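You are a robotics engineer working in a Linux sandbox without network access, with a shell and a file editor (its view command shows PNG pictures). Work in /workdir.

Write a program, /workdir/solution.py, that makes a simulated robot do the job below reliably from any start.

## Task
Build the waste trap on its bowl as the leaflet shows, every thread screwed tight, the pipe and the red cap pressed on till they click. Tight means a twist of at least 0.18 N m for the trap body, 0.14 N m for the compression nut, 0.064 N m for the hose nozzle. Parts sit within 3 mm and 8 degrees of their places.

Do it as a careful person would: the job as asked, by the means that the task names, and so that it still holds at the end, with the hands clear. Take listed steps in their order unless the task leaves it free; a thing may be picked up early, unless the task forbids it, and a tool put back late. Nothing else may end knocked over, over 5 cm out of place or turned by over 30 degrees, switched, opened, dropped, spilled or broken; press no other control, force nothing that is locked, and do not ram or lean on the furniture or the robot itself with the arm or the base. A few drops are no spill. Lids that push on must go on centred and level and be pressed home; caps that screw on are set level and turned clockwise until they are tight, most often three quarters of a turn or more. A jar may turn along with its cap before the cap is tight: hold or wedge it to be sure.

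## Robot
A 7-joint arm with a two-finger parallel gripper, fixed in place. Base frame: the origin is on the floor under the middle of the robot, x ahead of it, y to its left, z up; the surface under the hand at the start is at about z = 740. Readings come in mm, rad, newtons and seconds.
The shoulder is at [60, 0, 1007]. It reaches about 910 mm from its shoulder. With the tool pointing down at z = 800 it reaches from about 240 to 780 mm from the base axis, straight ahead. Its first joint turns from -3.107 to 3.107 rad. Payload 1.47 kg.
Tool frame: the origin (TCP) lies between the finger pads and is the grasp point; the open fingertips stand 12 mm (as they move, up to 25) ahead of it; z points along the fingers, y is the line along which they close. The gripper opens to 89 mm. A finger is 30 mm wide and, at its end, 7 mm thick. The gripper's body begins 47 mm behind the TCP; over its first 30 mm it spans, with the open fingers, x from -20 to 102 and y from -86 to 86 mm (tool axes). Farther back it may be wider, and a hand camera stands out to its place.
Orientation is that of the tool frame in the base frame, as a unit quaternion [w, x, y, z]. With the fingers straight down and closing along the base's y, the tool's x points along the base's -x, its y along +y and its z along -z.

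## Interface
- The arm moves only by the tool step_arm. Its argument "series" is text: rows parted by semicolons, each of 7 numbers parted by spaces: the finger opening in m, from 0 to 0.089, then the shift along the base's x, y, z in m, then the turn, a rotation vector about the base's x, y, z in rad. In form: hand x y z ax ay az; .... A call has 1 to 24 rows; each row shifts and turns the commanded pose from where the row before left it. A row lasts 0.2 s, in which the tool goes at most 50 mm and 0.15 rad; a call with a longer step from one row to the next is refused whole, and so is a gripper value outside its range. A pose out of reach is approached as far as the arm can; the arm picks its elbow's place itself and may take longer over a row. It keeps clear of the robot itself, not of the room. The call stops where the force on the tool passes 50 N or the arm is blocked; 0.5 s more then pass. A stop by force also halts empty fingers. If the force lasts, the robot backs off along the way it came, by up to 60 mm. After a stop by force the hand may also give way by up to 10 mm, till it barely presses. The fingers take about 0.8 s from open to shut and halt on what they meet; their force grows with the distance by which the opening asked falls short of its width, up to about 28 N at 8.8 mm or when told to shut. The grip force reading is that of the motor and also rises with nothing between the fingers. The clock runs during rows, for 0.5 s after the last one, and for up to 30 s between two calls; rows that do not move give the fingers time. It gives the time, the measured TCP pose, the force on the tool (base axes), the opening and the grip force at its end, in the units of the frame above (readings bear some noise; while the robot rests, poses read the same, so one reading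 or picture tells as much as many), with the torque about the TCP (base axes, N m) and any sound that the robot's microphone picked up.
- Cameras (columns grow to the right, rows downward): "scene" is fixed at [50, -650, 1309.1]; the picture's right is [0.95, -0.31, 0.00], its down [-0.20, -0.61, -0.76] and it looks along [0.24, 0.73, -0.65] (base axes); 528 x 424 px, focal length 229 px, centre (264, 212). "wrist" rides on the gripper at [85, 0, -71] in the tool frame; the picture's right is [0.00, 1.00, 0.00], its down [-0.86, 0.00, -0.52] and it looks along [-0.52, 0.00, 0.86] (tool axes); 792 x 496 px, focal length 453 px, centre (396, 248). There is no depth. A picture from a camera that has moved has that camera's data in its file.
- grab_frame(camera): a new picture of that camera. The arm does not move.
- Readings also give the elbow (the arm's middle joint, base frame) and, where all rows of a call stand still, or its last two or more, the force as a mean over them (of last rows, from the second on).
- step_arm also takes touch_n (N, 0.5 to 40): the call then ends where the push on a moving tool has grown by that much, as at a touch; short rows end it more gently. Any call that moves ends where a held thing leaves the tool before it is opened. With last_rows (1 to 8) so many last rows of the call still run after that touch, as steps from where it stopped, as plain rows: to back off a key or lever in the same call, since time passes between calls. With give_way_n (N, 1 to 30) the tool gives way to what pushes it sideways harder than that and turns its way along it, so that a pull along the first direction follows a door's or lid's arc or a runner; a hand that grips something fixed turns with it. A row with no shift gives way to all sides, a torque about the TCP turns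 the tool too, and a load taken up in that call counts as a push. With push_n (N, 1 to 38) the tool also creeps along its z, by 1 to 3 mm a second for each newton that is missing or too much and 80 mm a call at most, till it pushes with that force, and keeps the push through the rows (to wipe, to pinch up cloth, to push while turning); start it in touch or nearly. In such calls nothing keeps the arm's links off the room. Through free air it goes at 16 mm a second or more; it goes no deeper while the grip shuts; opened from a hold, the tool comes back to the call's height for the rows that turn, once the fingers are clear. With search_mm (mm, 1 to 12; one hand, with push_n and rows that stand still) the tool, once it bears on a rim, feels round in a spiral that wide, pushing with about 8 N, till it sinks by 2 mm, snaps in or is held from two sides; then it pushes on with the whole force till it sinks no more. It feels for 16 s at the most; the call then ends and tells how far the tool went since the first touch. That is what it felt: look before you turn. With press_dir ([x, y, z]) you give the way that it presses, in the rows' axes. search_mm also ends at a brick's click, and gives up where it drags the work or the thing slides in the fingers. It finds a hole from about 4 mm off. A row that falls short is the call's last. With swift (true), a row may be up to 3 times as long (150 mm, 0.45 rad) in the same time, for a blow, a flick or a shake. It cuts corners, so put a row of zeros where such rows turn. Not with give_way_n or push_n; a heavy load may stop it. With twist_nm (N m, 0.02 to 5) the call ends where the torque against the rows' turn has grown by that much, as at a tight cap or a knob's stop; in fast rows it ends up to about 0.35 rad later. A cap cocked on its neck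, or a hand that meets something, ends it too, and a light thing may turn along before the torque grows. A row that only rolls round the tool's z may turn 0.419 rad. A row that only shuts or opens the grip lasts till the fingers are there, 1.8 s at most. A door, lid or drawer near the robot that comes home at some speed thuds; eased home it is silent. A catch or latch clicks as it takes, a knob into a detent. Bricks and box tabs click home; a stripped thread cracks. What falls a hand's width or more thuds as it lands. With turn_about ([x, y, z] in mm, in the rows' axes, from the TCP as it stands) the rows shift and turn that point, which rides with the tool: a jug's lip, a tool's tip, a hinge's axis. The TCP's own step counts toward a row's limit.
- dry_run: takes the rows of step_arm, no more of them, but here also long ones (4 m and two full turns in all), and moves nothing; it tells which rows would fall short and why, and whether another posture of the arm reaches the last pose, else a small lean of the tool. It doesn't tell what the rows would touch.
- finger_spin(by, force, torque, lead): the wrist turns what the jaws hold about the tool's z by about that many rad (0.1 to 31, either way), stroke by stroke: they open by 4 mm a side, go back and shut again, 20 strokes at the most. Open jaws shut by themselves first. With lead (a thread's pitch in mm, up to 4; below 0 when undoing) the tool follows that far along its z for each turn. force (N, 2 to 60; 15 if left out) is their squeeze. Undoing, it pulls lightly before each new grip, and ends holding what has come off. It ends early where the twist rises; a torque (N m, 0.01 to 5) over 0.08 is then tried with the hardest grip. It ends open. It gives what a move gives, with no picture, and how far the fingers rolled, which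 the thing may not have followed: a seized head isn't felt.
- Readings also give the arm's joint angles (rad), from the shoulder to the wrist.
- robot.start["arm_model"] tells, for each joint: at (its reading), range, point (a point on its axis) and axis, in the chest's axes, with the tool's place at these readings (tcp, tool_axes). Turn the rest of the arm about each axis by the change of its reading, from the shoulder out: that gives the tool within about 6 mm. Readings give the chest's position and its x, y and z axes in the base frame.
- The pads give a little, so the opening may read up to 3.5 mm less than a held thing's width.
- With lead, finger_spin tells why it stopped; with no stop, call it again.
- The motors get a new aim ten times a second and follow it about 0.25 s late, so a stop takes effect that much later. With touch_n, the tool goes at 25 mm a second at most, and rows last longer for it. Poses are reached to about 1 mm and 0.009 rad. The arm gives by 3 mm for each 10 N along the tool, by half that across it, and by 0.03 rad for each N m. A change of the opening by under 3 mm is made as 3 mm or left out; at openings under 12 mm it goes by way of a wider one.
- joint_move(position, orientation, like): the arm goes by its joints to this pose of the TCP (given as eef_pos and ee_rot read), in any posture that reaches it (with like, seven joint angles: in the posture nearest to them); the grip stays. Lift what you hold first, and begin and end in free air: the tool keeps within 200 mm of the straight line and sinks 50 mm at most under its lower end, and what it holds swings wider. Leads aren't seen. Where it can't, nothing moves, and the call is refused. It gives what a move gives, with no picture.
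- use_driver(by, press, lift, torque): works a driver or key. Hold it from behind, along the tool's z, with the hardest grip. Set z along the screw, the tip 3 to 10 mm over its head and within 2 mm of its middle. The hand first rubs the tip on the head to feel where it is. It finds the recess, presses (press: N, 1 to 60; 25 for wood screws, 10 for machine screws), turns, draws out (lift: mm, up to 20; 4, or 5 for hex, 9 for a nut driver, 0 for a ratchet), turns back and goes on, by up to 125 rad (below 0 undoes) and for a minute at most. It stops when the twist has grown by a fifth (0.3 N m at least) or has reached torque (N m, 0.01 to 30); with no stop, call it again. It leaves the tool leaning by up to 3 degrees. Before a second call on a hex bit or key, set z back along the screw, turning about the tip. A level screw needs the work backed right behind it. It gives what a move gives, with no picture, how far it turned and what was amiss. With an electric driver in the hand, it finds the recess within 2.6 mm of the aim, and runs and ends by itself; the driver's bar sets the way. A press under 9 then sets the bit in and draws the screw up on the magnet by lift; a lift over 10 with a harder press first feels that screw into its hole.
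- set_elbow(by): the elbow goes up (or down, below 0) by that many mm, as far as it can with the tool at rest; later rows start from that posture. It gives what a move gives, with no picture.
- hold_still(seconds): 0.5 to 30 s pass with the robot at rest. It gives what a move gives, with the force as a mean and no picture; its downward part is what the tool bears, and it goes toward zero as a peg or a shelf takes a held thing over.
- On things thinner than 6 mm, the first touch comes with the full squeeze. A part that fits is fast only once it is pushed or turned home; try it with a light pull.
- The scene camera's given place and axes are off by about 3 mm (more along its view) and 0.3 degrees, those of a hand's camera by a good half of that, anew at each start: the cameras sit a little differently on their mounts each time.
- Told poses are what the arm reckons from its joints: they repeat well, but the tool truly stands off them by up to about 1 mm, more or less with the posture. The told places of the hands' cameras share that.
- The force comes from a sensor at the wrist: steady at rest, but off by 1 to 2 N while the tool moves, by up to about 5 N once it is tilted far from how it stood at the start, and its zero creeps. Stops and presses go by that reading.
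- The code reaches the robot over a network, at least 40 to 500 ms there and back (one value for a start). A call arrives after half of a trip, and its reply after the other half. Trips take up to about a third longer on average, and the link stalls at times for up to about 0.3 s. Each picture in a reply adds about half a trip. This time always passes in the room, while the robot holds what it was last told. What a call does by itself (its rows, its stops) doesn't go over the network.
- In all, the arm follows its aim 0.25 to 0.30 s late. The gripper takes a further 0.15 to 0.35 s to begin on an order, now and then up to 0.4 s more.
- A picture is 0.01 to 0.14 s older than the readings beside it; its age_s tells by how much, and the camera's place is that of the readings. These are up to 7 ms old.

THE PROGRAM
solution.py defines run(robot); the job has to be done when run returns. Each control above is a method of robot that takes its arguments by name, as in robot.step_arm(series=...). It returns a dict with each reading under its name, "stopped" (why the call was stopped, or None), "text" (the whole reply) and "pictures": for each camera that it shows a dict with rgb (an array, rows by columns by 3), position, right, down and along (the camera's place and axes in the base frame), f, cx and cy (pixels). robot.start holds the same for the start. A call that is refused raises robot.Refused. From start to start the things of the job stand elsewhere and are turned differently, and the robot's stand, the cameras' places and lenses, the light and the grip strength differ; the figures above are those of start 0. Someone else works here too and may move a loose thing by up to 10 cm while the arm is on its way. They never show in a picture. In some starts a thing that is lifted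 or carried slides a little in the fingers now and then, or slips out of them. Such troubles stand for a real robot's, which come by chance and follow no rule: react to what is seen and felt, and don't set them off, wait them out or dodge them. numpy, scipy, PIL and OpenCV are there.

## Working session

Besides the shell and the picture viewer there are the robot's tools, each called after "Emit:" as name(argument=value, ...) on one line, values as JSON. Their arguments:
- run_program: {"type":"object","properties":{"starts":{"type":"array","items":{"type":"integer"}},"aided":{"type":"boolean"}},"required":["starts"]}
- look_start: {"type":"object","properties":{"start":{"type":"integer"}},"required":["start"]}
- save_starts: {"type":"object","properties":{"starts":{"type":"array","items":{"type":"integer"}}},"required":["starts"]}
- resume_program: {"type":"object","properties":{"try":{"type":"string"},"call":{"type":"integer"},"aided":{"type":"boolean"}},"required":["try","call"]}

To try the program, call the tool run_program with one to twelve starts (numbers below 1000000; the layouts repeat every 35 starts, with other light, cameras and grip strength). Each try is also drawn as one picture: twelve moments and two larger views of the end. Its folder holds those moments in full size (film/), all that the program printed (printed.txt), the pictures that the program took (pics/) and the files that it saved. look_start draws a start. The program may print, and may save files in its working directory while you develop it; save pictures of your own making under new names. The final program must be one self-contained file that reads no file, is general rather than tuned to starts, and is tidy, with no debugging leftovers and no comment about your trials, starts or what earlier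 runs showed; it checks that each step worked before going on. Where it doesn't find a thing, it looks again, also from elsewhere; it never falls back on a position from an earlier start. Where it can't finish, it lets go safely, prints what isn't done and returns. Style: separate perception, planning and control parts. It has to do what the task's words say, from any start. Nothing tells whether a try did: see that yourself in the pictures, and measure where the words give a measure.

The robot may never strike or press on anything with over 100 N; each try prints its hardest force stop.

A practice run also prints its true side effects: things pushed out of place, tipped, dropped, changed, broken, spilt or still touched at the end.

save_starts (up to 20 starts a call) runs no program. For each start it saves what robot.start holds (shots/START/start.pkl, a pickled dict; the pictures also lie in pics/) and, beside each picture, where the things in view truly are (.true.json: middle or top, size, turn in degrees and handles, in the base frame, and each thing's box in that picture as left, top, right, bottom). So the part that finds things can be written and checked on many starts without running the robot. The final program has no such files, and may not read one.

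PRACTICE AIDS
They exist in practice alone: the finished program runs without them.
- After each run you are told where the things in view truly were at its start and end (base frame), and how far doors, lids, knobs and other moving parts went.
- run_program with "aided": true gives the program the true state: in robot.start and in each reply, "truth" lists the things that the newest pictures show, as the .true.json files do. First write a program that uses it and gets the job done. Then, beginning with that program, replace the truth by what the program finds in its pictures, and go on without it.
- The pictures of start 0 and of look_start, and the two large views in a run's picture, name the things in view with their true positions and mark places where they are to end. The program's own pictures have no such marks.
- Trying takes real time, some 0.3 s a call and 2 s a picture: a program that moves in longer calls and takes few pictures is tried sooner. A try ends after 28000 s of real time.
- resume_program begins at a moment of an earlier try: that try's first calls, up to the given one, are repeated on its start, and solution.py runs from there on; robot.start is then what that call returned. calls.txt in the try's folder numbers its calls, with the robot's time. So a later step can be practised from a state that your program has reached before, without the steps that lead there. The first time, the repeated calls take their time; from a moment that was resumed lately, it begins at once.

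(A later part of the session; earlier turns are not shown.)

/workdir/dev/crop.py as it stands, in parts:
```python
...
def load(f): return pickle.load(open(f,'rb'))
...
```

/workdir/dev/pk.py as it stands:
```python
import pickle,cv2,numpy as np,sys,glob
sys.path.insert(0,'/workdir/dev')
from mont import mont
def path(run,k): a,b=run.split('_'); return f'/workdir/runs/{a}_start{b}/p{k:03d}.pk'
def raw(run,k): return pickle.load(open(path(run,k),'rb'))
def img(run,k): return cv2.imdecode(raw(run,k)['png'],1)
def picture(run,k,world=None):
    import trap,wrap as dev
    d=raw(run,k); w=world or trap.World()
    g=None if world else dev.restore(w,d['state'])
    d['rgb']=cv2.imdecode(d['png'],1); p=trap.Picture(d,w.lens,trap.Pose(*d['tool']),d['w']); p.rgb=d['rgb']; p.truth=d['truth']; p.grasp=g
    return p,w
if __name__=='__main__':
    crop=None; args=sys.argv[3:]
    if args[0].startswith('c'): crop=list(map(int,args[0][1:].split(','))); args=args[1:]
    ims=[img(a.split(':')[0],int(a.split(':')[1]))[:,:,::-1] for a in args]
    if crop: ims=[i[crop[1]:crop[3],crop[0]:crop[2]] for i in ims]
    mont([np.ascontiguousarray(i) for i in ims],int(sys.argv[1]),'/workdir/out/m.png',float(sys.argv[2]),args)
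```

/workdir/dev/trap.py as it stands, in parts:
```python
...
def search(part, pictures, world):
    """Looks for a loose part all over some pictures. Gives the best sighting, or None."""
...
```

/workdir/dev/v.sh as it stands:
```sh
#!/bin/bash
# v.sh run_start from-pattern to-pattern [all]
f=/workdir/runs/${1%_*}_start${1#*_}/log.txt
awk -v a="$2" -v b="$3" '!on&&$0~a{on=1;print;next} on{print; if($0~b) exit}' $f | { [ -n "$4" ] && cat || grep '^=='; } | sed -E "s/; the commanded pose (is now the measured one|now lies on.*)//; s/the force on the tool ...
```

```bash
cd /workdir; cat dev/src/50_control*
```

```text
# ======================================================================================
# Control
# ======================================================================================

class Setback(Exception):
    """A step didn't work out, and things have to be looked at anew."""


class Arm:
    """The robot's controls, in terms of poses. It keeps both the pose last asked for (aim) and the one measured."""

    def __init__(self, robot):
        self.robot, self.clicks = robot, 0
        self.read(robot.start)
        self.aim, self.opening = self.pose, self.width

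    def read(self, reply):
        w, *vector = reply['ee_rot']
        self.pose = Pose(reply['eef_pos'], Rotation.from_quat([*vector, w]).as_matrix())
        self.q, self.width, self.squeeze = np.array(reply['joint angles']), reply['grip_width'], reply['finger_force']
        self.force, self.torque = np.array(reply.get('mean force', reply['force'])), np.array(reply['wrist_torque'])

    def call(self, control, **arguments):
        try:
            reply = getattr(self.robot, control)(**arguments)
        except self.robot.Refused as refusal:
            self.aim = self.pose
            raise Setback(f'a move was refused ({refusal})') from None
        heard = ' '.join(line for line in reply['text'].splitlines() if line.startswith('heard'))
        self.clicks += 'snap' in heard or 'click' in heard
        if 'eef_pos' in reply:
            self.read(reply)
        return reply

    def follow(self, poses, **options):
        """Goes through poses, a row for each. Gives why it was stopped, or None."""
        for first in range(0, len(poses), 24):
            rows, start = [], self.aim
            for pose in poses[first:first + 24]:
                shift, twist = np.round(pose.p - self.aim.p, 1), np.round(turn_vector(pose.R @ self.aim.R.T), 3)
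                rows.append(' '.join(f'{x:.4f}' for x in (self.opening / 1000, *shift / 1000, *twist)))
                self.aim = Pose(self.aim.p + shift, turn(twist) @ self.aim.R)
            reply = self.call('step_arm', series='; '.join(rows), **options)
            stop = reply['stopped'] or ('out of reach' if 'out of reach' in reply['text'] else None)
            if stop:
                way, on_line = unit(self.aim.p - start.p), "on the row's line" in reply['text']
                self.aim = Pose(start.p + way * (way @ (self.pose.p - start.p)), self.aim.R) if on_line else self.pose
                return stop
        return None

    def trace(self, goals, stride, **options):
        """Goes straight from one pose to the next, at most so many mm a row."""
        poses = [self.aim]
        for goal in goals:
            last = poses[-1]
            shift, twist = goal.p - last.p, turn_vector(goal.R @ last.R.T)
            count = int(max(np.linalg.norm(shift) / stride, np.linalg.norm(twist) / 0.1)) + 1
            poses += [Pose(last.p + share * shift, turn(share * twist) @ last.R) for share in np.arange(1, count + 1) / count]
        return self.follow(poses[1:], **options)

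    def glide(self, goal, stride=25.0, **options):
        return self.trace([goal], stride, **options)

    def shift(self, by, stride=25.0, **options):
        return self.glide(self.aim.shifted(by), stride, **options)

    @property
    def empty(self):
        return self.width < 1.2 or self.squeeze < 4

    def rest(self, rows=2):
        self.follow([self.aim] * rows)
        return self.force

    def set_opening(self, opening):
        if abs(opening - self.opening) > 0.1:
            self.opening = np.clip(opening, 0, 89)
            self.rest(1)

    def go_by_joints(self, tool, q):
        *vector, w = Rotation.from_matrix(tool.R).as_quat()
        stop = self.call('joint_move', position=tool.p.tolist(), orientation=[w, *vector], like=q.tolist())['stopped']
        self.aim = self.pose if stop else tool
        return stop

    def spin(self, angle, twist, pitch):
        """Screws on with the hardest grip, and ends open. Gives whether the twist came up to the one asked for."""
        reply = self.call('finger_spin', by=angle, force=60, torque=twist, lead=pitch)
        self.aim, self.opening = self.pose, self.width
        return 'rose to the torque' in reply['text']

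    def frame(self):
        return self.call('grab_frame', camera='wrist')['pictures']['wrist']


class Hand:
    """What the arm does with things: carrying, gripping, setting down, screwing and pressing."""

    ROLL_LIMIT = 2.9        # of the last joint
    BRISK = 0.145           # how far the hand turns in a row where a thread runs free
    LAST_TURN = 1.3         # the roll that is kept in hand for tightening
    REGRIP = 9.0            # how much wider than a part the fingers open between two strokes

    def __init__(self, arm, planner):
        self.arm, self.planner, self.world = arm, planner, planner.world
        self.grasp = None

    @property
    def held(self):
        """The pose of the part in the hand."""
        return self.arm.pose @ self.grasp.hold

    @property
    def upright(self):
        return angle_between(self.arm.pose.axis, -UP) < deg(6)

    # ---- moving

    def travel(self, tool, q=None):
        """Goes to a tool pose by a way that is clear of everything. A hand that is hemmed in edges out first."""
        arm, planner = self.arm, self.planner
        q = planner.chain.solve(Pose.stack([tool]))[0][0] if q is None else q
        for _ in range(3):
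            if self.grasp and self.carry(tool, q) or self.go_over(tool, q):
                return
            arm.shift(planner.way_out(arm.pose, arm.opening, self.grasp), 4, touch_n=8)
            self.check_hold()
        planner.failed.append(tool)
        raise Setback('there is no clear way')

    def carry(self, tool, q):
        """Carries the held part low and slowly, so that it has not far to fall. False if that doesn't get it there."""
        arm = self.arm
        way = self.planner.low_way(arm.aim, arm.q, tool, q, self.grasp)
        if way is None:
            return False
        stop = arm.trace(way, 40, touch_n=8)
        self.check_hold()
        if stop:
            nearest = np.argmin([np.linalg.norm(pose.p - arm.pose.p) for pose in way])
            arm.glide(way[max(nearest - 1, 0)], 8)
        return not stop

    def go_over(self, tool, q):
        """Goes high over everything: by the joints, or where that is refused in rows along the same way. False if there is none."""
        arm, chain = self.arm, self.planner.chain
        route = self.planner.route(arm.q, q, arm.opening, self.grasp)
        for posture in route or ():
            goal = tool if posture is route[-1] else chain.forward(posture)[0][0]
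            try:
                stop = arm.go_by_joints(goal, posture)
            except Setback:
                stop = arm.trace([*chain.forward(np.linspace(arm.q, posture, 12)[1:-1])[0], goal], 25)
            self.check_hold()
            if stop:
                self.planner.failed.append(tool)
                raise Setback(f'the arm was stopped on its way ({stop})')
        return route is not None

    def picture(self, past_load=False):
        self.arm.rest(1)
        self.check_hold()
        load = joined((self.grasp.part.shape, self.grasp.hold)) if past_load and self.grasp else None
        return Picture(self.arm.frame(), self.world.lens, self.arm.pose, self.arm.width, load)

    def withdraw(self, by=STANDOFF):
        self.arm.glide(self.arm.aim.backed(min(by, 12)), 4)
        if by > 12:
            self.arm.glide(self.arm.aim.backed(by - 12))

    def back_off(self):
        """Gets the hand, and what it holds, away from whatever is close to it."""
        arm, grasp = self.arm, self.grasp
        below, beside = self.planner.hand_room(Pose.stack([arm.pose]), arm.width)
        if grasp and clearance(self.held.apply(grasp.part.shape.cloud(8)), self.world.tower()) < 5:
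            arm.shift((grasp.part.mouth + 10) * UP, 4, touch_n=20)
        elif not grasp and (below < 12 or beside < 20):
            self.withdraw(40)

    # ---- gripping

    def holds(self, grasp):
        return not self.arm.empty and grasp.width - 4 < self.arm.width < grasp.width + 2.5

    def check_hold(self):
        arm, grasp = self.arm, self.grasp
        if grasp is None or self.holds(grasp):
            return
        arm.rest(4)
        if arm.empty:
            self.world.left[grasp.part], self.grasp = self.held, None
            raise Setback('it has left the fingers')
        if not self.holds(grasp):
            grasp.width, grasp.opening = arm.width + 1, max(grasp.opening, arm.width + 9)
            raise Setback('it has shifted in the fingers')

    def squeeze(self, grasp):
        self.arm.set_opening(grasp.width - WALL_SQUEEZE if grasp.part.ring else 0)
        return self.holds(grasp)

    def feel(self, goal, stride, force, expected):
        """Goes toward a goal till something is felt. A touch well short of where it is expected may be noise, and is tried again."""
        arm, way = self.arm, unit(goal.p - self.arm.aim.p)
        for _ in range(4):
            start = arm.pose.p
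            felt = arm.glide(goal, stride, touch_n=force)
            if not felt or (expected.p - arm.pose.p) @ way < 1.5 or (arm.pose.p - start) @ way < 1:
                break
        return felt

    def close_on(self, grasp, pose):
        """Goes in from the standoff and shuts the fingers on a part. Inside a soft ring, a finger feels for the floor."""
        arm, tool, wall = self.arm, grasp.tool(pose), grasp.by_wall
        near, past = (tool.shifted(8 * pose.axis), tool.shifted(-3.5 * pose.axis)) if wall else (tool.backed(10), tool)
        felt = arm.glide(near, 5, touch_n=6) or self.feel(past, 0.8 if wall else 2, 1.5 if wall else 4, tool)
        if felt and (tool.p - arm.pose.p) @ tool.axis > 2.8 or not self.squeeze(grasp):
            arm.set_opening(grasp.opening)
            self.withdraw()
            self.planner.failed.append(tool.backed(STANDOFF))
            raise Setback('the fingers missed it')
        self.grasp = Grasp(grasp.part, grasp.hold if wall and felt else arm.pose.inverse() @ pose, grasp.width, grasp.opening)

    def lift(self):
        """Draws the part off its peg, if it is on one, and up."""
        part, way = self.grasp.part, self.planner.way_up(self.grasp, self.held)
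        self.world.loose.pop(part, None)
        self.world.perched.pop(part, None)
        self.arm.shift(way, 4)
        self.check_hold()

    def let_go(self):
        """Opens and withdraws. A soft ring may cling to the finger inside it; then it is gripped again."""
        arm, grasp = self.arm, self.grasp
        if grasp is None:
            return
        self.world.left[grasp.part], self.grasp = self.held, None
        arm.set_opening(grasp.width + 12 if grasp.by_wall else grasp.opening)
        if grasp.by_wall:
            self.withdraw(14)
            self.grasp = grasp if self.squeeze(grasp) else None
        self.withdraw(STANDOFF - 25 * grasp.part.ring)

    def set_down(self, rest):
        """Lowers the held part onto the table till it, or a finger, touches, and lets go."""
        part = self.grasp.part
        self.touch_down(self.grasp.tool(rest).shifted(MOST_DROP * UP), 2, MOST_DROP + 12)
        self.let_go()
        if self.grasp is None:
            self.world.loose[part] = rest

    def shove(self, tool, shift):
        """Goes in from the standoff with the fingers shut, feels for the floor, and sweeps along just over it."""
        arm = self.arm
        felt = arm.glide(tool.backed(10), 5, touch_n=6) or arm.glide(tool, 1, touch_n=3) or arm.shift(-4 * UP, 0.8, touch_n=2)
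        if not felt or np.linalg.norm(arm.pose.p - tool.p) < 5:
            arm.shift(1.2 * UP)
            arm.shift(shift, 4, touch_n=6)
            arm.shift(-2 * unit(shift))
        self.withdraw()

    # ---- pressing

    def press(self, force, floor, till_click=False):
        """Pushes straight down in small steps, up to a force or till the TCP is down at a height, and eases off.

        The arm yields aslant under a load, so each step leads against that, and gives way to any push from the side.
        Gives the greatest force.
        """
        arm = self.arm
        zero, start, clicks = arm.rest(), arm.aim, arm.clicks
        slant, most = self.planner.chain.yielding(arm.q), 0.0
        for _ in range(70):
            load = arm.force - zero
            most = max(most, load[2])
            if load[2] > force or arm.pose.p[2] < floor or (till_click and arm.clicks > clicks):
                break
            step = 0.25 * load * [1, 1, 0] - np.clip(0.45 * (force - load[2]), 0.7, 2.0) * (slant if load[2] > 1 else UP)
            righted = turn(0.5 * turn_vector(start.R @ arm.pose.R.T) * (load[2] > 5))
            if arm.follow([Pose(arm.aim.p + step, righted @ arm.aim.R)]):
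                break
        if most > 5:
            arm.glide(Pose(arm.pose.p, start.R), 5)
        return most

    def touch_down(self, tool, force, reach):
        """Comes down on a tool pose, and past it by a reach. Gives how far over the pose something was felt, or None."""
        arm = self.arm
        arm.glide(tool.shifted(5 * UP), 3, touch_n=force + 2)
        felt = self.feel(tool.shifted(-reach * UP), 1, force, tool)
        self.check_hold()
        return arm.pose.p[2] - tool.p[2] if felt else None

    # ---- screwing

    def turn_by(self, angle, stride, axis, lead, **options):
        """Turns the hand about an upright axis, clockwise from above, and sinks by the lead (mm for each rad)."""
        count = int(abs(angle) / stride - 1e-6) + 1
        start, roll = self.arm.aim, self.arm.q[6]
        poses = [start.turned(yawed(-a), axis).shifted(-lead * a * UP) for a in angle * np.arange(1, count + 1) / count]
        stop = self.arm.follow(poses, **options)
        return self.arm.q[6] - roll, stop

    def regrip(self, axis, roll):
        """Opens, brings the last joint to a roll, and grips again with the TCP on the axis."""
        arm, grasp, held = self.arm, self.grasp, self.held
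        arm.set_opening(grasp.width + self.REGRIP)
        arm.glide(Pose([*axis[:2], arm.pose.p[2]], swing(arm.aim.axis, -UP) @ arm.aim.R))
        self.turn_by(roll - arm.q[6], 0.4, arm.aim.p, 0)
        arm.set_opening(0)
        grasp.hold = arm.pose.inverse() @ held
        self.check_hold()

    def screw(self, free):
        """Screws the held part on: briskly for an angle that is known to be free, then with care. Gives whether it came tight."""
        arm, part = self.arm, self.grasp.part
        axis, lead = self.held.p, part.thread / THREAD_ANGLE
        low, high = self.planner.free_roll(arm.pose, arm.q, self.grasp, self.ROLL_LIMIT)
        while free > 0.1:
            if arm.q[6] > high - 0.45:
                self.regrip(axis, low)
            done, stop = self.turn_by(min(free, high - arm.q[6]), self.BRISK, axis, lead, twist_nm=part.firm)
            free = 0 if stop else free - max(done, 0.1)
        for _ in range(20):
            if arm.q[6] > high - self.LAST_TURN:
                self.regrip(axis, (low + high - self.LAST_TURN) / 2)
            if self.tighten(part):
                return True
        return False

    def tighten(self, part):
        """Turns a part on a little, and firmly home if it is then tight. Gives whether it is.

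        The firm twist is tried in short turns, since the stand may slip round before it is reached.
        """
        spin = functools.partial(self.arm.spin, pitch=2 * np.pi * part.thread / THREAD_ANGLE)
        if not spin(0.6, 1.15 * part.twist):
            return False
        spin(0.25, part.firm)
        return spin(0.25, part.firm) or spin(0.15, 1.15 * part.twist)

    def unscrew(self):
        """Undoes the held part, stroke by stroke, till it comes away at a light pull."""
        arm, part = self.arm, self.grasp.part
        axis, lead = self.held.p, part.thread / THREAD_ANGLE
        low, high = self.planner.free_roll(arm.pose, arm.q, self.grasp, self.ROLL_LIMIT)
        for angle in (THREAD_ANGLE + 0.8, np.pi, np.pi):
            while angle > 0.1:
                if arm.q[6] < low + 0.45:
                    self.regrip(axis, high)
                angle += min(self.turn_by(-min(angle, arm.q[6] - low), self.BRISK, axis, lead)[0], -0.1)
            start = arm.aim
            if not arm.shift(6 * UP, 1, touch_n=4):
                return self.lift()
            arm.glide(start, 2)
        raise Setback('it does not come undone')
```

```bash
cd /workdir; cat dev/src/20_vision* dev/src/15_kit*
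```

```text
# ======================================================================================
# Perception
# ======================================================================================

class Lens:
    """What has been learnt about the hand camera: how it truly sits, and its colour cast."""

    # log(red / green) and log(blue / green) of each paint but black
    HUES = np.array([(-0.18, 0.14), (0.16, -0.30), (0.02, -0.05), (-0.13, -0.11), (-0.34, 0.42), (0.74, -0.13), (0.37, -0.23)])

    def __init__(self):
        self.mount = Pose()
        self.cast = np.zeros(2)
        self.offsets = []

    def place(self, frame, tool):
        """The camera's told place, less the steady offset by which it differs from the arm's own reckoning."""
        axes = np.column_stack([frame['right'], frame['down'], frame['along']])
        self.offsets.append(frame['position'] - tool.apply(CAMERA.p))
        return Pose(frame['position'] - np.median(self.offsets, 0), Rotation.from_matrix(axes).as_matrix())

    def paints(self, hues):
        return np.argmin([np.sum((hues - self.cast - hue) ** 2, -1) for hue in self.HUES], 0)

    def balance(self, pictures):
        """Takes the cast from the table and the boards."""
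        hues = np.concatenate([picture.hues[picture.free][::20] for picture in pictures])
        for _ in range(3):
            paints = self.paints(hues)
            found = [np.median(hues[paints == p], 0) - self.HUES[p] for p in (Paint.CLOTH, Paint.WOOD) if np.any(paints == p)]
            self.cast = np.mean(found, 0) if found else self.cast


class Picture:
    """One frame of the hand camera, with its geometry. The fingers are masked out, and so is a load (a shape in the tool frame)."""

    def __init__(self, frame, lens, tool, opening, load=None):
        self.told = lens.place(frame, tool)
        self.lens, self.tool, self.f, self.opening = lens, self.told @ CAMERA.inverse(), frame['f'], opening
        self.centre = np.array([frame['cx'], frame['cy']]) - 0.5
        self.size = np.array(frame['rgb'].shape[1::-1])
        self.tones = cv2.GaussianBlur(np.log(frame['rgb'].astype(np.float32) + 12), (0, 0), 0.7)
        self.camera = self.told @ lens.mount
        hidden = np.zeros(self.size[::-1], np.uint8)
        for piece in fingers(round(opening)).pieces + (load.pieces if load else ()):
            corners = np.clip(self.project(tool.apply(piece.cloud(8))), -1e4, 1e4)
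            cv2.fillConvexPoly(hidden, cv2.convexHull(corners.astype(np.int32)), 1)
        self.free = cv2.dilate(hidden, np.ones((11, 11), np.uint8)) == 0
        self.painted = functools.lru_cache(maxsize=None)(self.painted)

    @property
    def hues(self):
        return cv2.GaussianBlur(self.tones[..., [0, 2]] - self.tones[..., [1]], (0, 0), 0.7)

    def paints(self):
        return self.lens.paints(self.hues).astype(np.uint8)

    def painted(self, paint):
        """Where the picture has this paint. Thin rings blur, so they are also told by contrast."""
        if paint not in (Paint.BLACK, Paint.BLUE):
            return self.paints == paint
        width = np.ones((int(12 * self.f / (self.camera.p[2] - TABLE)) | 1,) * 2, np.uint8)
        hues, light = (self.hues - self.lens.cast).astype(np.float32), self.tones.max(-1)
        if paint == Paint.BLUE:
            blue = hues[..., 1] - hues[..., 0]
            return (self.paints == paint) | (blue > 0.15) & (cv2.morphologyEx(blue, cv2.MORPH_TOPHAT, width) > 0.25)
        dip, dark = cv2.morphologyEx(light, cv2.MORPH_BLACKHAT, width), light < np.percentile(light[self.free], 60) - 0.45
        off_green = cv2.morphologyEx(hues[..., 0] + hues[..., 1] / 2, cv2.MORPH_TOPHAT, width) > 0.1
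        return ((dip > 0.2) | off_green) & dark & (self.paints == Paint.GREY) | (dip > 0.6) & (self.paints == Paint.WOOD)

    def project(self, points):
        local = self.camera.local(points)
        return self.centre + self.f * local[..., :2] / np.maximum(local[..., 2:], 1e-3)

    def rays(self, pixels):
        flat = (np.asarray(pixels, float) - self.centre) / self.f
        return unit(np.concatenate([flat, np.ones_like(flat[..., :1])], -1) @ self.camera.R.T)

    def on_level(self, pixels, height):
        rays = self.rays(pixels)
        return self.camera.p + rays * (height - self.camera.p[2]) / np.minimum(rays[..., 2:], -1e-3)

    def frames(self, pixels):
        return np.all((pixels >= 3) & (pixels < self.size - 3), -1)

    def shows(self, pixels):
        """Whether pixels lie in the frame and clear of the fingers."""
        at = np.clip(np.round(pixels), 0, self.size - 1).astype(int)
        return self.frames(pixels) & self.free[at[..., 1], at[..., 0]]

    @staticmethod
    def sample(image, pixels):
        pixels = pixels.astype(np.float32)
        return cv2.remap(image, pixels[..., 0], pixels[..., 1], cv2.INTER_LINEAR, borderMode=cv2.BORDER_REPLICATE)


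def edge_spacing(picture, pose):
    return max(1.0, 4 * np.linalg.norm(pose.p - picture.camera.p) / picture.f)


def match_edges(picture, shape, pose, reach, covers, masked):
    """Pairs the edges that the shape should show with edges in the picture, within reach (pixels).

    Gives the points (base frame), their normals in the picture, how far along these the picture's
    edge lies, and how clear it is (0 to 1).
    """
    eye = picture.camera.p
    points, tangents, _ = shape.edges(pose.local(eye), edge_spacing(picture, pose))
    points, tangents = pose.apply(points), tangents @ pose.R.T
    pixels = picture.project(points)
    keep = picture.shows(pixels) if masked else picture.frames(pixels)
    for other, at in covers:
        keep &= ~other.hides(at.local(points), at.local(eye))
    points, pixels = points[keep], pixels[keep]
    if not len(points):
        return points, pixels, np.zeros(0), np.zeros(0)
    along = unit(picture.project(points + 0.1 * tangents[keep]) - pixels)
    normals = np.column_stack([along[:, 1], -along[:, 0]])
    offsets = np.arange(-np.ceil(reach) - 1.5, np.ceil(reach) + 1.6, 0.5)
    line = pixels[:, None] + offsets[:, None] * normals[:, None]
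    tones = sum(picture.sample(picture.tones, line + s * along[:, None]) for s in (-1.2, 0, 1.2)) / 3
    slope = tones[:, 2:] - tones[:, :-2]
    grey = slope.mean(-1, keepdims=True)
    strength = np.sqrt(grey[..., 0] ** 2 + 4 * np.sum((slope - grey) ** 2, -1))
    left, middle, right = strength[:, :-2], strength[:, 1:-1], strength[:, 2:]
    offsets = offsets[2:-2]
    clear = middle ** 2 / (middle ** 2 + 0.05 ** 2)
    merit = ((middle >= left) & (middle > right)) * clear * middle ** 0.4 * np.exp(-(offsets / reach) ** 2)
    rows, best = np.arange(len(points)), merit.argmax(1)
    left, middle, right = left[rows, best], middle[rows, best], right[rows, best]
    fine = np.clip(0.25 * (right - left) / np.maximum(2 * middle - left - right, 1e-6), -0.3, 0.3)
    return points, normals, offsets[best] + fine, clear[rows, best] * (merit[rows, best] > 0)


def edge_gradients(picture, points, normals):
    """How far each edge moves along its normal (pixels) for each mm that its point moves."""
    local = picture.camera.local(points)
    depth = local[:, 2:]
    return picture.f / depth * np.hstack([normals, -np.sum(normals * local[:, :2], 1, keepdims=True) / depth]) @ picture.camera.R.T


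def edge_equations(picture, shape, pose, reach, covers, masked=True):
    """Rows for a least-squares step of the pose (shift, turn) and of the camera, with misses and weights."""
    points, normals, miss, clear = match_edges(picture, shape, pose, reach, covers, masked)
    pull = edge_gradients(picture, points, normals)
    own = pull @ picture.camera.R
    rows = np.hstack([pull, np.cross(points - pose.p, pull), -own, -np.cross(picture.camera.local(points), own)])
    return rows, miss, clear / (1 + (2 * miss / reach) ** 2)


def doubt(shifts, turns, axes=np.eye(3)):
    """How firmly a fit keeps to its guess, given how far that may be off along and about some axes."""
    return block_diag(*(axes @ np.diag(1 / np.square(spread)) @ axes.T for spread in (shifts, turns)))


def fit_step(pose, guess, firmness, rows, miss, weight):
    """One least-squares step of a pose."""
    drift = np.r_[pose.p - guess.p, turn_vector(pose.R @ guess.R.T)]
    step = np.linalg.solve(rows.T @ (rows * weight[:, None]) + firmness, rows.T @ (weight * miss) - firmness @ drift)
    return Pose(pose.p + step[:3], turn(step[3:]) @ pose.R)


def refine(shape, guess, pictures, firmness, reaches=(10, 7, 5, 3, 2, 1.5), covers=()):
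    """Fits a shape's edges to pictures. Gives its pose and the share of its edges that were found."""
    pose, sharpness = guess, 0.0
    for reach in reaches:
        found = [edge_equations(picture, shape, pose, reach, covers) for picture in pictures]
        rows, miss, weight = (np.concatenate(column) for column in zip(*found))
        if len(miss) < 10:
            return pose, 0.0
        pose, sharpness = fit_step(pose, guess, firmness, rows[:, :6], miss, weight / reach ** 2), weight.mean()
    return pose, sharpness


class PadOutline:
    """The far edge and the end of each open finger pad in the tool frame, as the hand camera sees them."""

    def __init__(self, opening):
        self.corner = np.array([-15.7, opening / 2 + 0.7, fingertip(opening) - 0.9])

    def edges(self, eye, spacing):
        runs = [(self.corner + length * along, along) for along in (X, -UP) for length in np.arange(5, 25, spacing / 2)]
        points, tangents = np.array(runs).swapaxes(0, 1)
        return np.vstack([points, points * [1, -1, 1]]), np.vstack([tangents, tangents]), None


def calibrate(lens, pictures, slabs, opening):
    """Finds how the hand camera truly sits, from the finger pads near by and from slabs on the table far off.

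    slabs are pairs of shape and pose; they are given back with their poses mended.
    """
    count, start = len(slabs), [pose for _, pose in slabs]
    firmness = 1 / np.r_[np.tile([20, 20, 0.7, 1e-5, 1e-5, 0.05], count), 2, 2, 2, 0.004, 0.004, 0.004] ** 2
    for reach in (12, 8, 6, 4, 3, 2, 1.5, 1.5):
        drift = [np.r_[pose.p - first.p, 0, 0, 0] for (_, pose), first in zip(slabs, start)]
        left, right = np.diag(firmness), -firmness * np.concatenate([*drift, lens.mount.p, turn_vector(lens.mount.R)])
        for picture in pictures:
            for k, (shape, pose) in enumerate([*slabs, (PadOutline(opening), picture.tool)]):
                rows, miss, weight = edge_equations(picture, shape, pose, reach, (), masked=k < count)
                wide = np.zeros((len(rows), len(firmness)))
                wide[:, 6 * k:6 * k + 6], wide[:, -6:] = rows[:, :6], rows[:, 6:]
                left += wide.T @ (wide * weight[:, None]) / reach ** 2
                right += wide.T @ (weight * miss) / reach ** 2
        steps = np.linalg.solve(left, right).reshape(-1, 6)
        slabs = [(shape, Pose(pose.p + step[:3], turn(step[3:]) @ pose.R)) for (shape, pose), step in zip(slabs, steps)]
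        lens.mount = lens.mount @ Pose(steps[-1, :3], turn(steps[-1, 3:]))
        for picture in pictures:
            picture.camera = picture.told @ lens.mount
    return slabs


def fingertip(opening):
    """How far the fingertips stand ahead of the TCP."""
    return np.sqrt(55 ** 2 - (opening / 2 - 9.2) ** 2) - 29.8


@functools.lru_cache(maxsize=None)
def fingers(opening):
    """Both fingers in the tool frame: pads, the ribs behind them, and knuckles."""
    tip, pieces = fingertip(opening), []
    for side in (-1, 1):
        for half_width, ys, zs in ((15, (0, 7), (-36, 0)), (9, (7, 14), (-45, -10)), (13, (3, 29), (-62, -33))):
            pieces.append(Block((-half_width, half_width), side * (opening / 2 + np.array(ys)), tip + np.array(zs)))
    return Shape(*pieces)


CAMERA = Pose([85, 0, -71], pitched(deg(-31.11)) @ yawed(deg(90)))      # in the tool frame, as designed
PALM = Shape(Block((-20, 20), (-86, 86), (-95, -47)), Block((-38, 38), (-52, 52), (-165, -77)),
             Block((-47, 47), (-14, 14), (-28, 2), CAMERA), Block((20, 95), (-25, 25), (-135, -85)),
             Lathe([(0, -280), (48, -280), (48, -165), (0, -165)]))


# ======================================================================================
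# The kit
# ======================================================================================

class Paint(enum.IntEnum):
    CLOTH, WOOD, GREY, GREEN, BLUE, RED, BROWN, BLACK = range(8)


@dataclass(eq=False)
class Part:
    name: str
    shape: Shape
    paint: Paint
    seat: Pose                  # its place in the finished trap, in the stand's frame
    mouth: float                # how far over its seat it first meets the trap
    ring: bool = False          # it is thin and flat, and waits on a peg
    keyed: bool = False         # it has a side branch, so its turn about its axis matters
    lead_in: float = 0.0        # how far short of its mark it should come tight, since tightening what goes on it turns it on
    laid: float = np.pi / 2     # the tilt at which to lay it on its side, so that it stays there
    aslant: bool = False        # it may be set on the trap with the hand at a slant, and finished from above
    clicks: bool = False        # it is a push fit
    grip: tuple = None          # to hold it across: radius of the band, and the fingertips' height on it
    wall: tuple = None          # to hold a ring by its wall: inner and outer radius
    lean: float = 0.0           # how far the hand leans to get under that wall while the ring is on its peg
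    thread: float = 0.0         # how far it sinks while it is screwed on
    twist: float = 0.0          # the twist at which it counts as tight (N m)
    firm: float = 0.0           # the twist that takes it to the end of its thread, so that it stays tight
    thumb: tuple = None         # to press it down with the fingertips: their opening, and their height on it

    def by_wall(self, width):
        """Whether fingers that are so far apart hold it by its wall."""
        return self.ring and width < self.wall[0]


BRANCH = 66.0       # from the pipe's axis to its spigot's
THREAD_ANGLE = 6 * np.pi        # how far each thread turns till it is tight
PEG = 26.0          # height of the rings on their pegs
BOSS = 2.0          # how far a peg stands up inside its ring

SEAL = Part('sealing ring', SEALING_RING, Paint.BLACK, Pose([0, 0, 46]), 15,
            ring=True, wall=(24.4, 28.9), lean=deg(22), thumb=(52, SEALING_RING.height))
TRAP = Part('trap body', BODY, Paint.GREY, Pose([0, 0, 50], yawed(deg(90))), 11,
            keyed=True, lead_in=deg(2), grip=(24.8, 56), thread=9, twist=0.18, firm=0.32)
WASHER = Part('compression washer', BLUE_WASHER, Paint.BLUE, Pose([0, 0, 116.2]), 3.8,
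              ring=True, wall=(20, 22.7), thumb=(40, BLUE_WASHER.height))
LOCKNUT = Part('compression nut', NUT, Paint.GREY, Pose([0, 0, 109]), 11,
               grip=(28.3, 3), thread=9, twist=0.14, firm=0.3)
INLET = Part('inlet pipe', PIPE, Paint.GREY, Pose([0, 0, 90], yawed(deg(180))), 37,
             keyed=True, aslant=True, clicks=True, grip=(27.3, 77), thumb=(15, 80))
SPOUT = Part('hose nozzle', NOZZLE, Paint.GREY, Pose([-BRANCH, 0, 151]), 11,
             laid=deg(100), aslant=True, grip=(14.3, 3), thread=7, twist=0.064, firm=0.18)
PLUG = Part('red cap', CAP, Paint.RED, Pose([-BRANCH, 0, 175]), 10,
            laid=deg(102), aslant=True, clicks=True, grip=(11.8, 2), thumb=(0, CAP.height))
GASKET = Part('flat washer', FLAT_WASHER, Paint.BROWN, Pose([0, 0, 170]), 10,
              ring=True, grip=(22.9, -0.3), wall=(18.3, 22.9), thumb=(15, FLAT_WASHER.height))
PARTS = (SEAL, TRAP, WASHER, LOCKNUT, INLET, SPOUT, PLUG, GASKET)       # in the leaflet's order
```

```bash
cd /workdir; python3 /tmp/t16.py; W=220 dev/v.sh 056_112 INJECT END | head -90
```

```text
25 S(<[365.8 339.5 789.8] t51.4 y6.1> o0.34 s0.57 m0.65) [array([0.2, 0.7], dtype=float32), array([0.4, 0.8], dtype=float32)] -1.2244207721907543 [2, 2] 0.43
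29 S(<[365.6 340.  790.1] t52.6 y6.6> o0.26 s0.53 m0.58) [array([0.3, 0.7], dtype=float32), array([0.2, 0.7], dtype=float32)] -2.201122996483889 [2, 2] 0.43
31 S(<[365.5 340.  789.8] t53.4 y7.2> o0.39 s0.63 m0.81) [array([0.4, 0.8], dtype=float32), array([0.4, 0.9], dtype=float32)] -2.3495757557703776 [3, 2] 0.51
57 S(<[365.9 339.3 789.9] t51.4 y6.2> o0.43 s0.54 m0.74) [array([0.5, 0.8], dtype=float32), array([0.3, 0.6], dtype=float32)] -0.7249600069569517 [2, 1] 0.44
0.6641317186584027 (np.float32(0.30645362), np.float32(0.9654771)) 0.933206106870229
[ 0.1 -0.2] [ 0. -0.] [    0  4127 10273]
= INJECT
= hover SETBACK it has left the fingers
= set_on SETBACK it has left the fingers
= recover() #62 t=133
= inspect(sealing ring) #64 t=135
= track_stand() -> True <[360.5 349.9 739.1] t0.0 y-149.2>true@0:[361.0, 350.0, 770.0] t0 y-149.0 z[740.0, 801.0]
= read_on_trap() -> None true@0:[362.0, 366.0, 791.0] t51 y-51.0 z[759.0, 823.0]
= find_loose(sealing ring) #73 t=147
= search(sealing ring [pic19 pic20]) -> S(<[361.6 364.7 789.9] t49.7 y1.2> o0.52 s0.58 m0.98) mid[361.8 366.2 791.2] true@0:[362.0, 366.0, 791.0] t51 y-51.0 z[759.0, 823.0]
= find_loose -> <[361.6 364.7 789.9] t49.7 y1.2> 
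= transfer() -> T(G(w10/15 <[0. -22. 32.9] t158.0 y-14.0>) rest None) 
= pick(G(w10/15 <[0. -22. 32.9] t158.0 y-14.0>)) #83 t=160
= recheck(sealing ring pic21) -> <[361.9 364.8 790.3] t49.8 y0.8> mid[362.1 366.4 791.6] true@0:[362.0, 366.0, 791.0] t51 y-51.0 z[759.0, 823.0]
= close_on() -> None 
= read_hold() -> <[0.9 -21.8 33.2] t157.4 y-14.2> true@0:[363.0, 366.0, 816.0] t51 y-51.0 z[784.0, 848.0]
= set_on() #95 t=183
= hover() #95 t=183
= carry SETBACK it has left the fingers
= hover SETBACK it has left the fingers
= set_on SETBACK it has left the fingers
= recover() #97 t=190
= inspect(sealing ring) #99 t=193
= track_stand() -> True <[360.6 350.2 739.2] t0.0 y-149.2>true@0:[361.0, 350.0, 770.0] t0 y-149.0 z[740.0, 801.0]
= read_on_trap() -> None true@0:[368.0, 337.0, 791.0] t52 y-20.0 z[759.0, 823.0]
= find_loose(sealing ring) #106 t=202
= search(sealing ring [pic25 pic26]) -> None true@0:[368.0, 337.0, 791.0] t52 y-20.0 z[759.0, 823.0]
= search(sealing ring [pic27 pic28]) -> S(<[365.8 339.4 789.4] t51.9 y6.5> o0.58 s0.63 m0.96) mid[366.7 338. 790.6] true@0:[368.0, 337.0, 791.0] t52 y-20.0 z[759.0, 823.0]
= search(flat washer [pic29 pic30]) -> None true@0:[512.0, 58.0, 768.0] t0 y-56.0 z[766.0, 770.0]
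= search(sealing ring [pic29 pic30]) -> None true@0:[368.0, 337.0, 791.0] t52 y-20.0 z[759.0, 823.0]
= search(sealing ring [pic31 pic32]) -> None true@0:[368.0, 337.0, 791.0] t52 y-20.0 z[759.0, 823.0]
= survey() #137 t=251
= read_layout([pic33 pic34 pic35 pic36 ..] 88.9) -> True cpu4
= search(inlet pipe [pic33 pic34 pic35 pic36 ..]) -> S(<[570.3 200.6 770.8] t84.8 y-54.2> o0.92 s0.60 m1.14) mid[548.6 154. 770.2] true@0:[549.0, 154.0, 771.0] t84 y126.0 z[729.0, 812.0] cpu12
= search(trap body [pic33 pic34 pic35 pic36 ..]) -> S(<[265.7 555.9 752.1] t0.0 y-18.9> o0.95 s0.58 m1.33) mid[278. 551.6 787.1] true@0:[279.0, 551.0, 787.0] t0 y-109.0 z[752.0, 822.0] cpu15
= search(nut [pic33 pic34 pic35 pic36 ..]) -> S(<[115.6 633.9 752.5] t0.0 y-2.4> o0.93 s0.60 m1.61) mid[115.7 633.9 761.5] true@0:[117.0, 634.0, 761.0] t0 y135.0 z[752.0, 770.0] cpu3
= search(hose nozzle [pic33 pic34 pic35 pic36 ..]) -> S(<[491. 127.5 752. ] t0.0 y-1.2> o0.82 s0.56 m1.27) mid[491. 127.5 769. ] true@0:[492.0, 128.0, 769.0] t0 y147.0 z[752.0, 786.0] cpu5
= search(red cap [pic33 pic34 pic35 pic36 ..]) -> S(<[401.7 115.1 752. ] t0.0 y0.7> o0.97 s0.80 m1.31) mid[401.7 115.1 758.5] true@0:[402.0, 115.0, 758.0] t0 y-62.0 z[752.0, 765.0]
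= search(sealing ring [pic33 pic34 pic35 pic36 ..]) -> None true@0:[368.0, 337.0, 791.0] t52 y-20.0 z[759.0, 823.0]
= search(flat washer [pic33 pic34 pic35 pic36 ..]) -> S(<[511.3 58.4 765.8] t0.0 y0.2> o0.91 s0.74 m1.57) mid[511.3 58.4 767.8] true@0:[512.0, 58.0, 768.0] t0 y-56.0 z[766.0, 770.0]
= search(washer [pic33 pic34 pic35 pic36 ..]) -> S(<[40.7 518.3 766.2] t0.0 y2.7> o0.96 s0.54 m1.60) mid[40.7 518.3 769.7] true@0:[42.0, 518.0, 769.0] t0 y-44.0 z[766.0, 773.0]
= survey() #171 t=299
= read_layout([pic44 pic45 pic46 pic47 ..] 88.9) -> True cpu3
= search(inlet pipe [pic44 pic45 pic46 pic47 ..]) -> S(<[569.9 200.6 772.1] t84.5 y-54.1> o0.91 s0.69 m1.24) mid[548.4 153.9 771.8] true@0:[549.0, 154.0, 771.0] t84 y126.0 z[729.0, 812.0] cpu12
= search(trap body [pic44 pic45 pic46 pic47 ..]) -> S(<[265.9 555.6 752.1] t0.0 y-18.9> o0.96 s0.55 m1.37) mid[278.2 551.4 787.1] true@0:[279.0, 551.0, 787.0] t0 y-109.0 z[752.0, 822.0] cpu14
= search(nut [pic44 pic45 pic46 pic47 ..]) -> S(<[115.6 633.6 752.4] t0.0 y-0.3> o0.90 s0.62 m1.65) mid[115.8 633.6 761.4] true@0:[117.0, 634.0, 761.0] t0 y135.0 z[752.0, 770.0] cpu3
= search(hose nozzle [pic44 pic45 pic46 pic47 ..]) -> S(<[490.9 127.7 752.2] t0.0 y-7.5> o0.81 s0.61 m1.34) mid[490.9 127.7 769.2] true@0:[492.0, 128.0, 769.0] t0 y147.0 z[752.0, 786.0] cpu4
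= search(red cap [pic44 pic45 pic46 pic47 ..]) -> S(<[401.6 114.7 752. ] t0.0 y-67.1> o0.94 s0.83 m1.28) mid[401.6 114.7 758.5] true@0:[402.0, 115.0, 758.0] t0 y-62.0 z[752.0, 765.0]
= search(sealing ring [pic44 pic45 pic46 pic47 ..]) -> None true@0:[368.0, 337.0, 791.0] t52 y-20.0 z[759.0, 823.0]
= search(flat washer [pic44 pic45 pic46 pic47 ..]) -> S(<[511.4 58.4 766.3] t0.0 y8.1> o0.88 s0.77 m1.59) mid[511.4 58.4 768.3] true@0:[512.0, 58.0, 768.0] t0 y-56.0 z[766.0, 770.0]
= search(washer [pic44 pic45 pic46 pic47 ..]) -> S(<[40.9 517.9 766.4] t0.0 y7.4> o0.94 s0.56 m1.61) mid[40.9 517.9 769.9] true@0:[42.0, 518.0, 769.0] t0 y-44.0 z[766.0, 773.0]
= find_loose SETBACK it is not to be seen
= recover() #204 t=377
= inspect(sealing ring) #206 t=410
= track_stand() -> True <[360.5 350.5 739.3] t0.0 y-149.1>true@0:[361.0, 350.0, 770.0] t0 y-149.0 z[740.0, 801.0]
= read_on_trap() -> None true@0:[368.0, 337.0, 791.0] t52 y-20.0 z[759.0, 823.0]
= find_loose(sealing ring) #213 t=419
= search(flat washer [pic57 pic58]) -> None true@0:[512.0, 58.0, 768.0] t0 y-56.0 z[766.0, 770.0]
= search(sealing ring [pic57 pic58]) -> None true@0:[368.0, 337.0, 791.0] t52 y-20.0 z[759.0, 823.0]
= search(sealing ring [pic59 pic60]) -> S(<[365.7 339.6 789.6] t51.6 y6.9> o0.55 s0.64 m0.90) mid[366.5 338.2 790.8] true@0:[368.0, 337.0, 791.0] t52 y-20.0 z[759.0, 823.0]
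= search(sealing ring [pic61 pic62]) -> None true@0:[368.0, 337.0, 791.0] t52 y-20.0 z[759.0, 823.0]
= search(sealing ring [pic63 pic64]) -> None true@0:[368.0, 337.0, 791.0] t52 y-20.0 z[759.0, 823.0]
= survey() #242 t=465
= read_layout([pic65 pic66 pic67 pic68 ..] 88.9) -> True cpu4
= search(inlet pipe [pic65 pic66 pic67 pic68 ..]) -> S(<[570.2 200.4 770.9] t84.7 y-54.1> o0.92 s0.63 m1.16) mid[548.6 153.8 770.4] true@0:[549.0, 154.0, 771.0] t84 y126.0 z[729.0, 812.0] cpu12
= search(trap body [pic65 pic66 pic67 pic68 ..]) -> S(<[265.6 555.6 752.2] t0.0 y-18.7> o0.94 s0.58 m1.32) mid[278. 551.4 787.2] true@0:[279.0, 551.0, 787.0] t0 y-109.0 z[752.0, 822.0] cpu16
= search(nut [pic65 pic66 pic67 pic68 ..]) -> S(<[115.5 633.8 752.2] t0.0 y-1.9> o0.90 s0.62 m1.64) mid[115.6 633.8 761.2] true@0:[117.0, 634.0, 761.0] t0 y135.0 z[752.0, 770.0] cpu3
= search(hose nozzle [pic65 pic66 pic67 pic68 ..]) -> S(<[491. 127.4 752. ] t0.0 y-12.6> o0.81 s0.60 m1.29) mid[491. 127.4 769. ] true@0:[492.0, 128.0, 769.0] t0 y147.0 z[752.0, 786.0] cpu4
= search(red cap [pic65 pic66 pic67 pic68 ..]) -> S(<[396.2 113.5 755. ] t62.7 y-14.9> o0.98 s0.66 m1.07) mid[401.8 115. 758. ] true@0:[402.0, 115.0, 758.0] t0 y-62.0 z[752.0, 765.0]
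= search(sealing ring [pic65 pic66 pic67 pic68 ..]) -> None true@0:[368.0, 337.0, 791.0] t52 y-20.0 z[759.0, 823.0]
= search(flat washer [pic65 pic66 pic67 pic68 ..]) -> S(<[511.2 58.2 765.6] t0.0 y-0.6> o0.90 s0.74 m1.57) mid[511.2 58.2 767.6] true@0:[512.0, 58.0, 768.0] t0 y-56.0 z[766.0, 770.0]
= search(washer [pic65 pic66 pic67 pic68 ..]) -> S(<[40.8 518.2 766.4] t0.0 y4.4> o0.95 s0.55 m1.60) mid[40.8 518.2 769.9] true@0:[42.0, 518.0, 769.0] t0 y-44.0 z[766.0, 773.0]
= survey() #276 t=514
= read_layout([pic76 pic77 pic78 pic79 ..] 88.9) -> True cpu3
= search(inlet pipe [pic76 pic77 pic78 pic79 ..]) -> S(<[569.8 200.8 771.8] t84.5 y-54.1> o0.92 s0.71 m1.25) mid[548.4 154.1 771.3] true@0:[549.0, 154.0, 771.0] t84 y126.0 z[729.0, 812.0] cpu11
= search(trap body [pic76 pic77 pic78 pic79 ..]) -> S(<[265.7 555.7 752.3] t0.0 y-18.9> o0.96 s0.55 m1.37) mid[278.1 551.4 787.3] true@0:[279.0, 551.0, 787.0] t0 y-109.0 z[752.0, 822.0] cpu14
= search(nut [pic76 pic77 pic78 pic79 ..]) -> S(<[115.5 633.7 752.5] t0.0 y-0.1> o0.91 s0.62 m1.66) mid[115.6 633.7 761.5] true@0:[117.0, 634.0, 761.0] t0 y135.0 z[752.0, 770.0] cpu3
= search(hose nozzle [pic76 pic77 pic78 pic79 ..]) -> S(<[490.9 127.9 752. ] t0.0 y-7.8> o0.83 s0.60 m1.35) mid[490.9 127.9 769. ] true@0:[492.0, 128.0, 769.0] t0 y147.0 z[752.0, 786.0] cpu4
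= search(red cap [pic76 pic77 pic78 pic79 ..]) -> S(<[401.5 115. 751.9] t0.0 y-70.5> o0.94 s0.81 m1.25) mid[401.5 115. 758.4] true@0:[402.0, 115.0, 758.0] t0 y-62.0 z[752.0, 765.0]
= search(sealing ring [pic76 pic77 pic78 pic79 ..]) -> None true@0:[368.0, 337.0, 791.0] t52 y-20.0 z[759.0, 823.0]
= search(flat washer [pic76 pic77 pic78 pic79 ..]) -> S(<[511.3 58.5 766.1] t0.0 y-2.6> o0.90 s0.77 m1.59) mid[511.3 58.5 768.1] true@0:[512.0, 58.0, 768.0] t0 y-56.0 z[766.0, 770.0]
= search(washer [pic76 pic77 pic78 pic79 ..]) -> S(<[40.6 518.1 766.4] t0.0 y-3.1> o0.94 s0.56 m1.62) mid[40.6 518.1 769.9] true@0:[42.0, 518.0, 769.0] t0 y-44.0 z[766.0, 773.0]
= find_loose SETBACK it is not to be seen
= recover() #309 t=587
= inspect(sealing ring) #311 t=621
= track_stand() -> True <[360.5 350.2 739.2] t0.0 y-149.2>true@0:[361.0, 350.0, 770.0] t0 y-149.0 z[740.0, 801.0]
= read_on_trap() -> None true@0:[368.0, 337.0, 791.0] t52 y-20.0 z[759.0, 823.0]
= find_loose(sealing ring) #320 t=633
= search(sealing ring [pic89 pic90]) -> None true@0:[368.0, 337.0, 791.0] t52 y-20.0 z[759.0, 823.0]
= search(sealing ring [pic91 pic92]) -> None true@0:[368.0, 337.0, 791.0] t52 y-20.0 z[759.0, 823.0]
= survey() #338 t=662
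```

View /workdir/out/m.png

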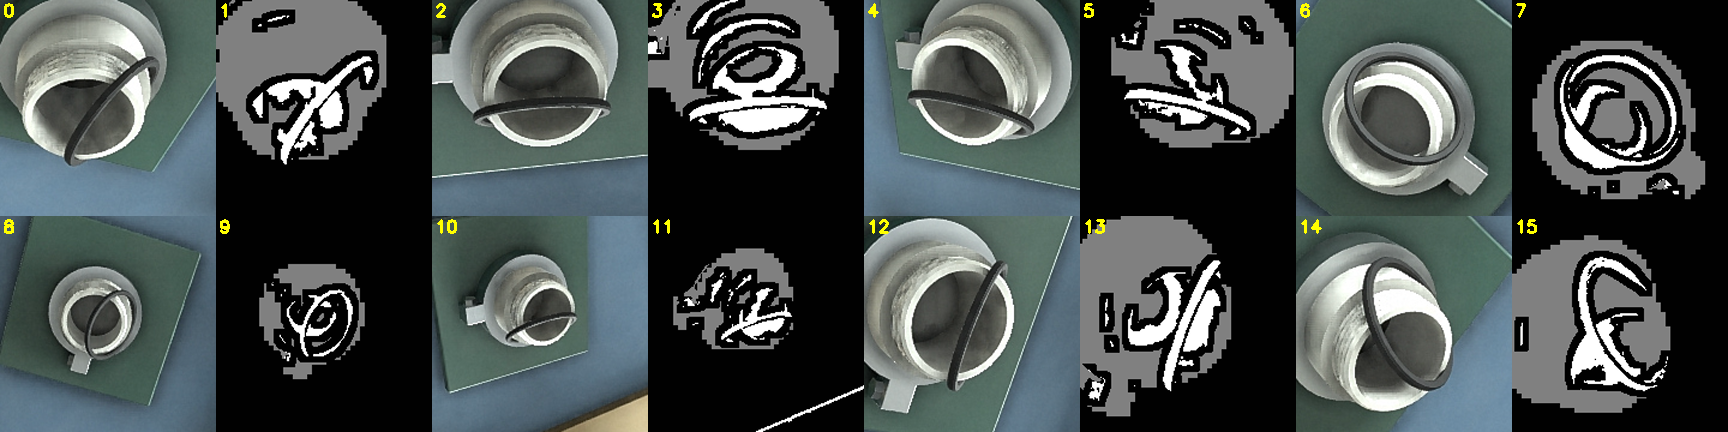

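```bash
cd /workdir; cat > /tmp/h1.py <<'E'
import sys,re,glob,os,pickle; sys.path.insert(0,'/workdir/dev')
import numpy as np
out=[]
for log in sorted(glob.glob('/workdir/runs/0[3-5]*_start*/log.txt')):
    run=os.path.basename(os.path.dirname(log)).replace('_start','_')
    for l in open(log):
        m=re.search(r'search\((sealing ring|compression washer|flat washer) \[pic(\d+) pic(\d+)\]\) -> (\S+).*true@(\d+):\[([^\]]*)\] t(\d+)',l)
        if m:
            name,a,b,res,age,c,t=m.groups(); c=np.array(eval(c)); f=os.path.dirname(log)+f'/p{int(a):03d}.pk'
            if not os.path.exists(f): continue
            d=pickle.load(open(f,'rb')); st=d['truth'].get('trap bowl stand')
            if not st: continue
            dist=np.hypot(*(c-st['centre'])[:2])
            out.append((run,name,int(a),int(b),res=='None',int(age),c,int(t),dist))
pickle.dump(out,open('/tmp/h1.pk','wb'))
for o in out:
    if o[8]<110 : print(o[0],o[1],o[2],'MISS' if o[4] else 'ok',o[5],o[6][2],o[7],round(o[8]))
print(len(out))
E
python3 /tmp/h1.py
```

```text
037_11 sealing ring 22 ok 0 750.0 18 82
037_11 sealing ring 24 ok 0 750.0 18 82
037_16 compression washer 40 ok 0 752.0 157 88
044_19 sealing ring 18 MISS 0 788.0 46 30
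044_19 sealing ring 20 MISS 0 788.0 46 30
044_19 sealing ring 46 MISS 0 788.0 46 30
044_19 sealing ring 48 MISS 0 788.0 46 30
053_1 sealing ring 19 MISS 0 777.0 59 40
053_1 sealing ring 21 MISS 0 777.0 59 40
053_1 sealing ring 47 MISS 0 777.0 59 40
053_1 sealing ring 49 MISS 0 777.0 59 40
053_1 sealing ring 75 MISS 0 777.0 59 40
053_1 sealing ring 77 MISS 0 777.0 59 40
053_10 sealing ring 18 ok 0 791.0 51 15
053_10 sealing ring 20 ok 0 791.0 51 15
053_10 sealing ring 27 ok 0 779.0 70 30
053_10 flat washer 154 ok 0 754.0 180 66
053_10 flat washer 156 ok 0 754.0 180 75
053_10 flat washer 158 ok 0 754.0 180 75
053_26 sealing ring 22 ok 0 776.0 56 41
053_26 compression washer 45 ok 0 755.0 180 73
053_26 flat washer 161 ok 0 754.0 0 68
053_30 sealing ring 19 ok 0 760.0 25 56
053_30 compression washer 41 ok 0 755.0 180 65
053_30 flat washer 130 ok 0 754.0 180 60
053_30 flat washer 132 ok 0 754.0 180 67
053_30 flat washer 134 ok 0 754.0 180 67
053_30 flat washer 136 ok 0 754.0 180 67
053_30 flat washer 138 ok 0 754.0 180 67
053_30 flat washer 140 ok 0 754.0 180 67
053_30 flat washer 142 ok 0 754.0 180 67
053_30 flat washer 144 ok 0 752.0 152 74
053_30 flat washer 146 ok 0 752.0 152 74
053_30 flat washer 150 ok 0 752.0 152 80
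053_4 sealing ring 17 MISS 0 775.0 51 44
053_4 sealing ring 19 MISS 0 775.0 51 44
053_4 sealing ring 43 MISS 0 775.0 51 44
053_4 sealing ring 45 MISS 0 775.0 51 44
053_4 sealing ring 69 MISS 0 775.0 51 44
053_4 sealing ring 71 MISS 0 775.0 51 44
053_7 sealing ring 17 ok 0 771.0 39 49
054_76 sealing ring 19 ok 0 779.0 70 30
054_76 sealing ring 22 MISS 0 780.0 70 30
054_76 sealing ring 24 ok 0 780.0 70 30
054_76 sealing ring 26 ok 0 780.0 70 30
056_106 sealing ring 17 ok 0 754.0 0 66
056_106 compression washer 50 ok 0 756.0 0 68
056_109 sealing ring 22 ok 0 778.0 64 37
056_112 sealing ring 19 ok 0 791.0 51 16
056_112 sealing ring 25 MISS 0 791.0 52 15
056_112 sealing ring 27 ok 0 791.0 52 15
056_112 sealing ring 29 MISS 0 791.0 52 15
056_112 sealing ring 31 MISS 0 791.0 52 15
056_112 sealing ring 57 MISS 0 791.0 52 15
056_112 sealing ring 59 ok 0 791.0 52 15
056_112 sealing ring 61 MISS 0 791.0 52 15
056_112 sealing ring 63 MISS 0 791.0 52 15
056_112 sealing ring 89 MISS 0 791.0 52 15
056_112 sealing ring 91 MISS 0 791.0 52 15
056_115 sealing ring 24 ok 0 761.0 25 56
056_127 sealing ring 19 ok 0 778.0 67 33
056_127 compression washer 41 ok 0 756.0 0 79
056_127 compression washer 43 ok 0 756.0 0 79
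056_127 flat washer 163 ok 0 771.0 50 45
056_128 sealing ring 19 ok 0 777.0 58 41
056_128 compression washer 46 ok 0 755.0 148 77
056_131 sealing ring 17 ok 0 762.0 18 61
056_131 compression washer 37 ok 0 755.0 180 79
056_131 flat washer 143 ok 0 763.0 23 58
056_135 sealing ring 17 ok 0 764.0 21 55
056_135 compression washer 37 ok 0 756.0 0 66
433
```

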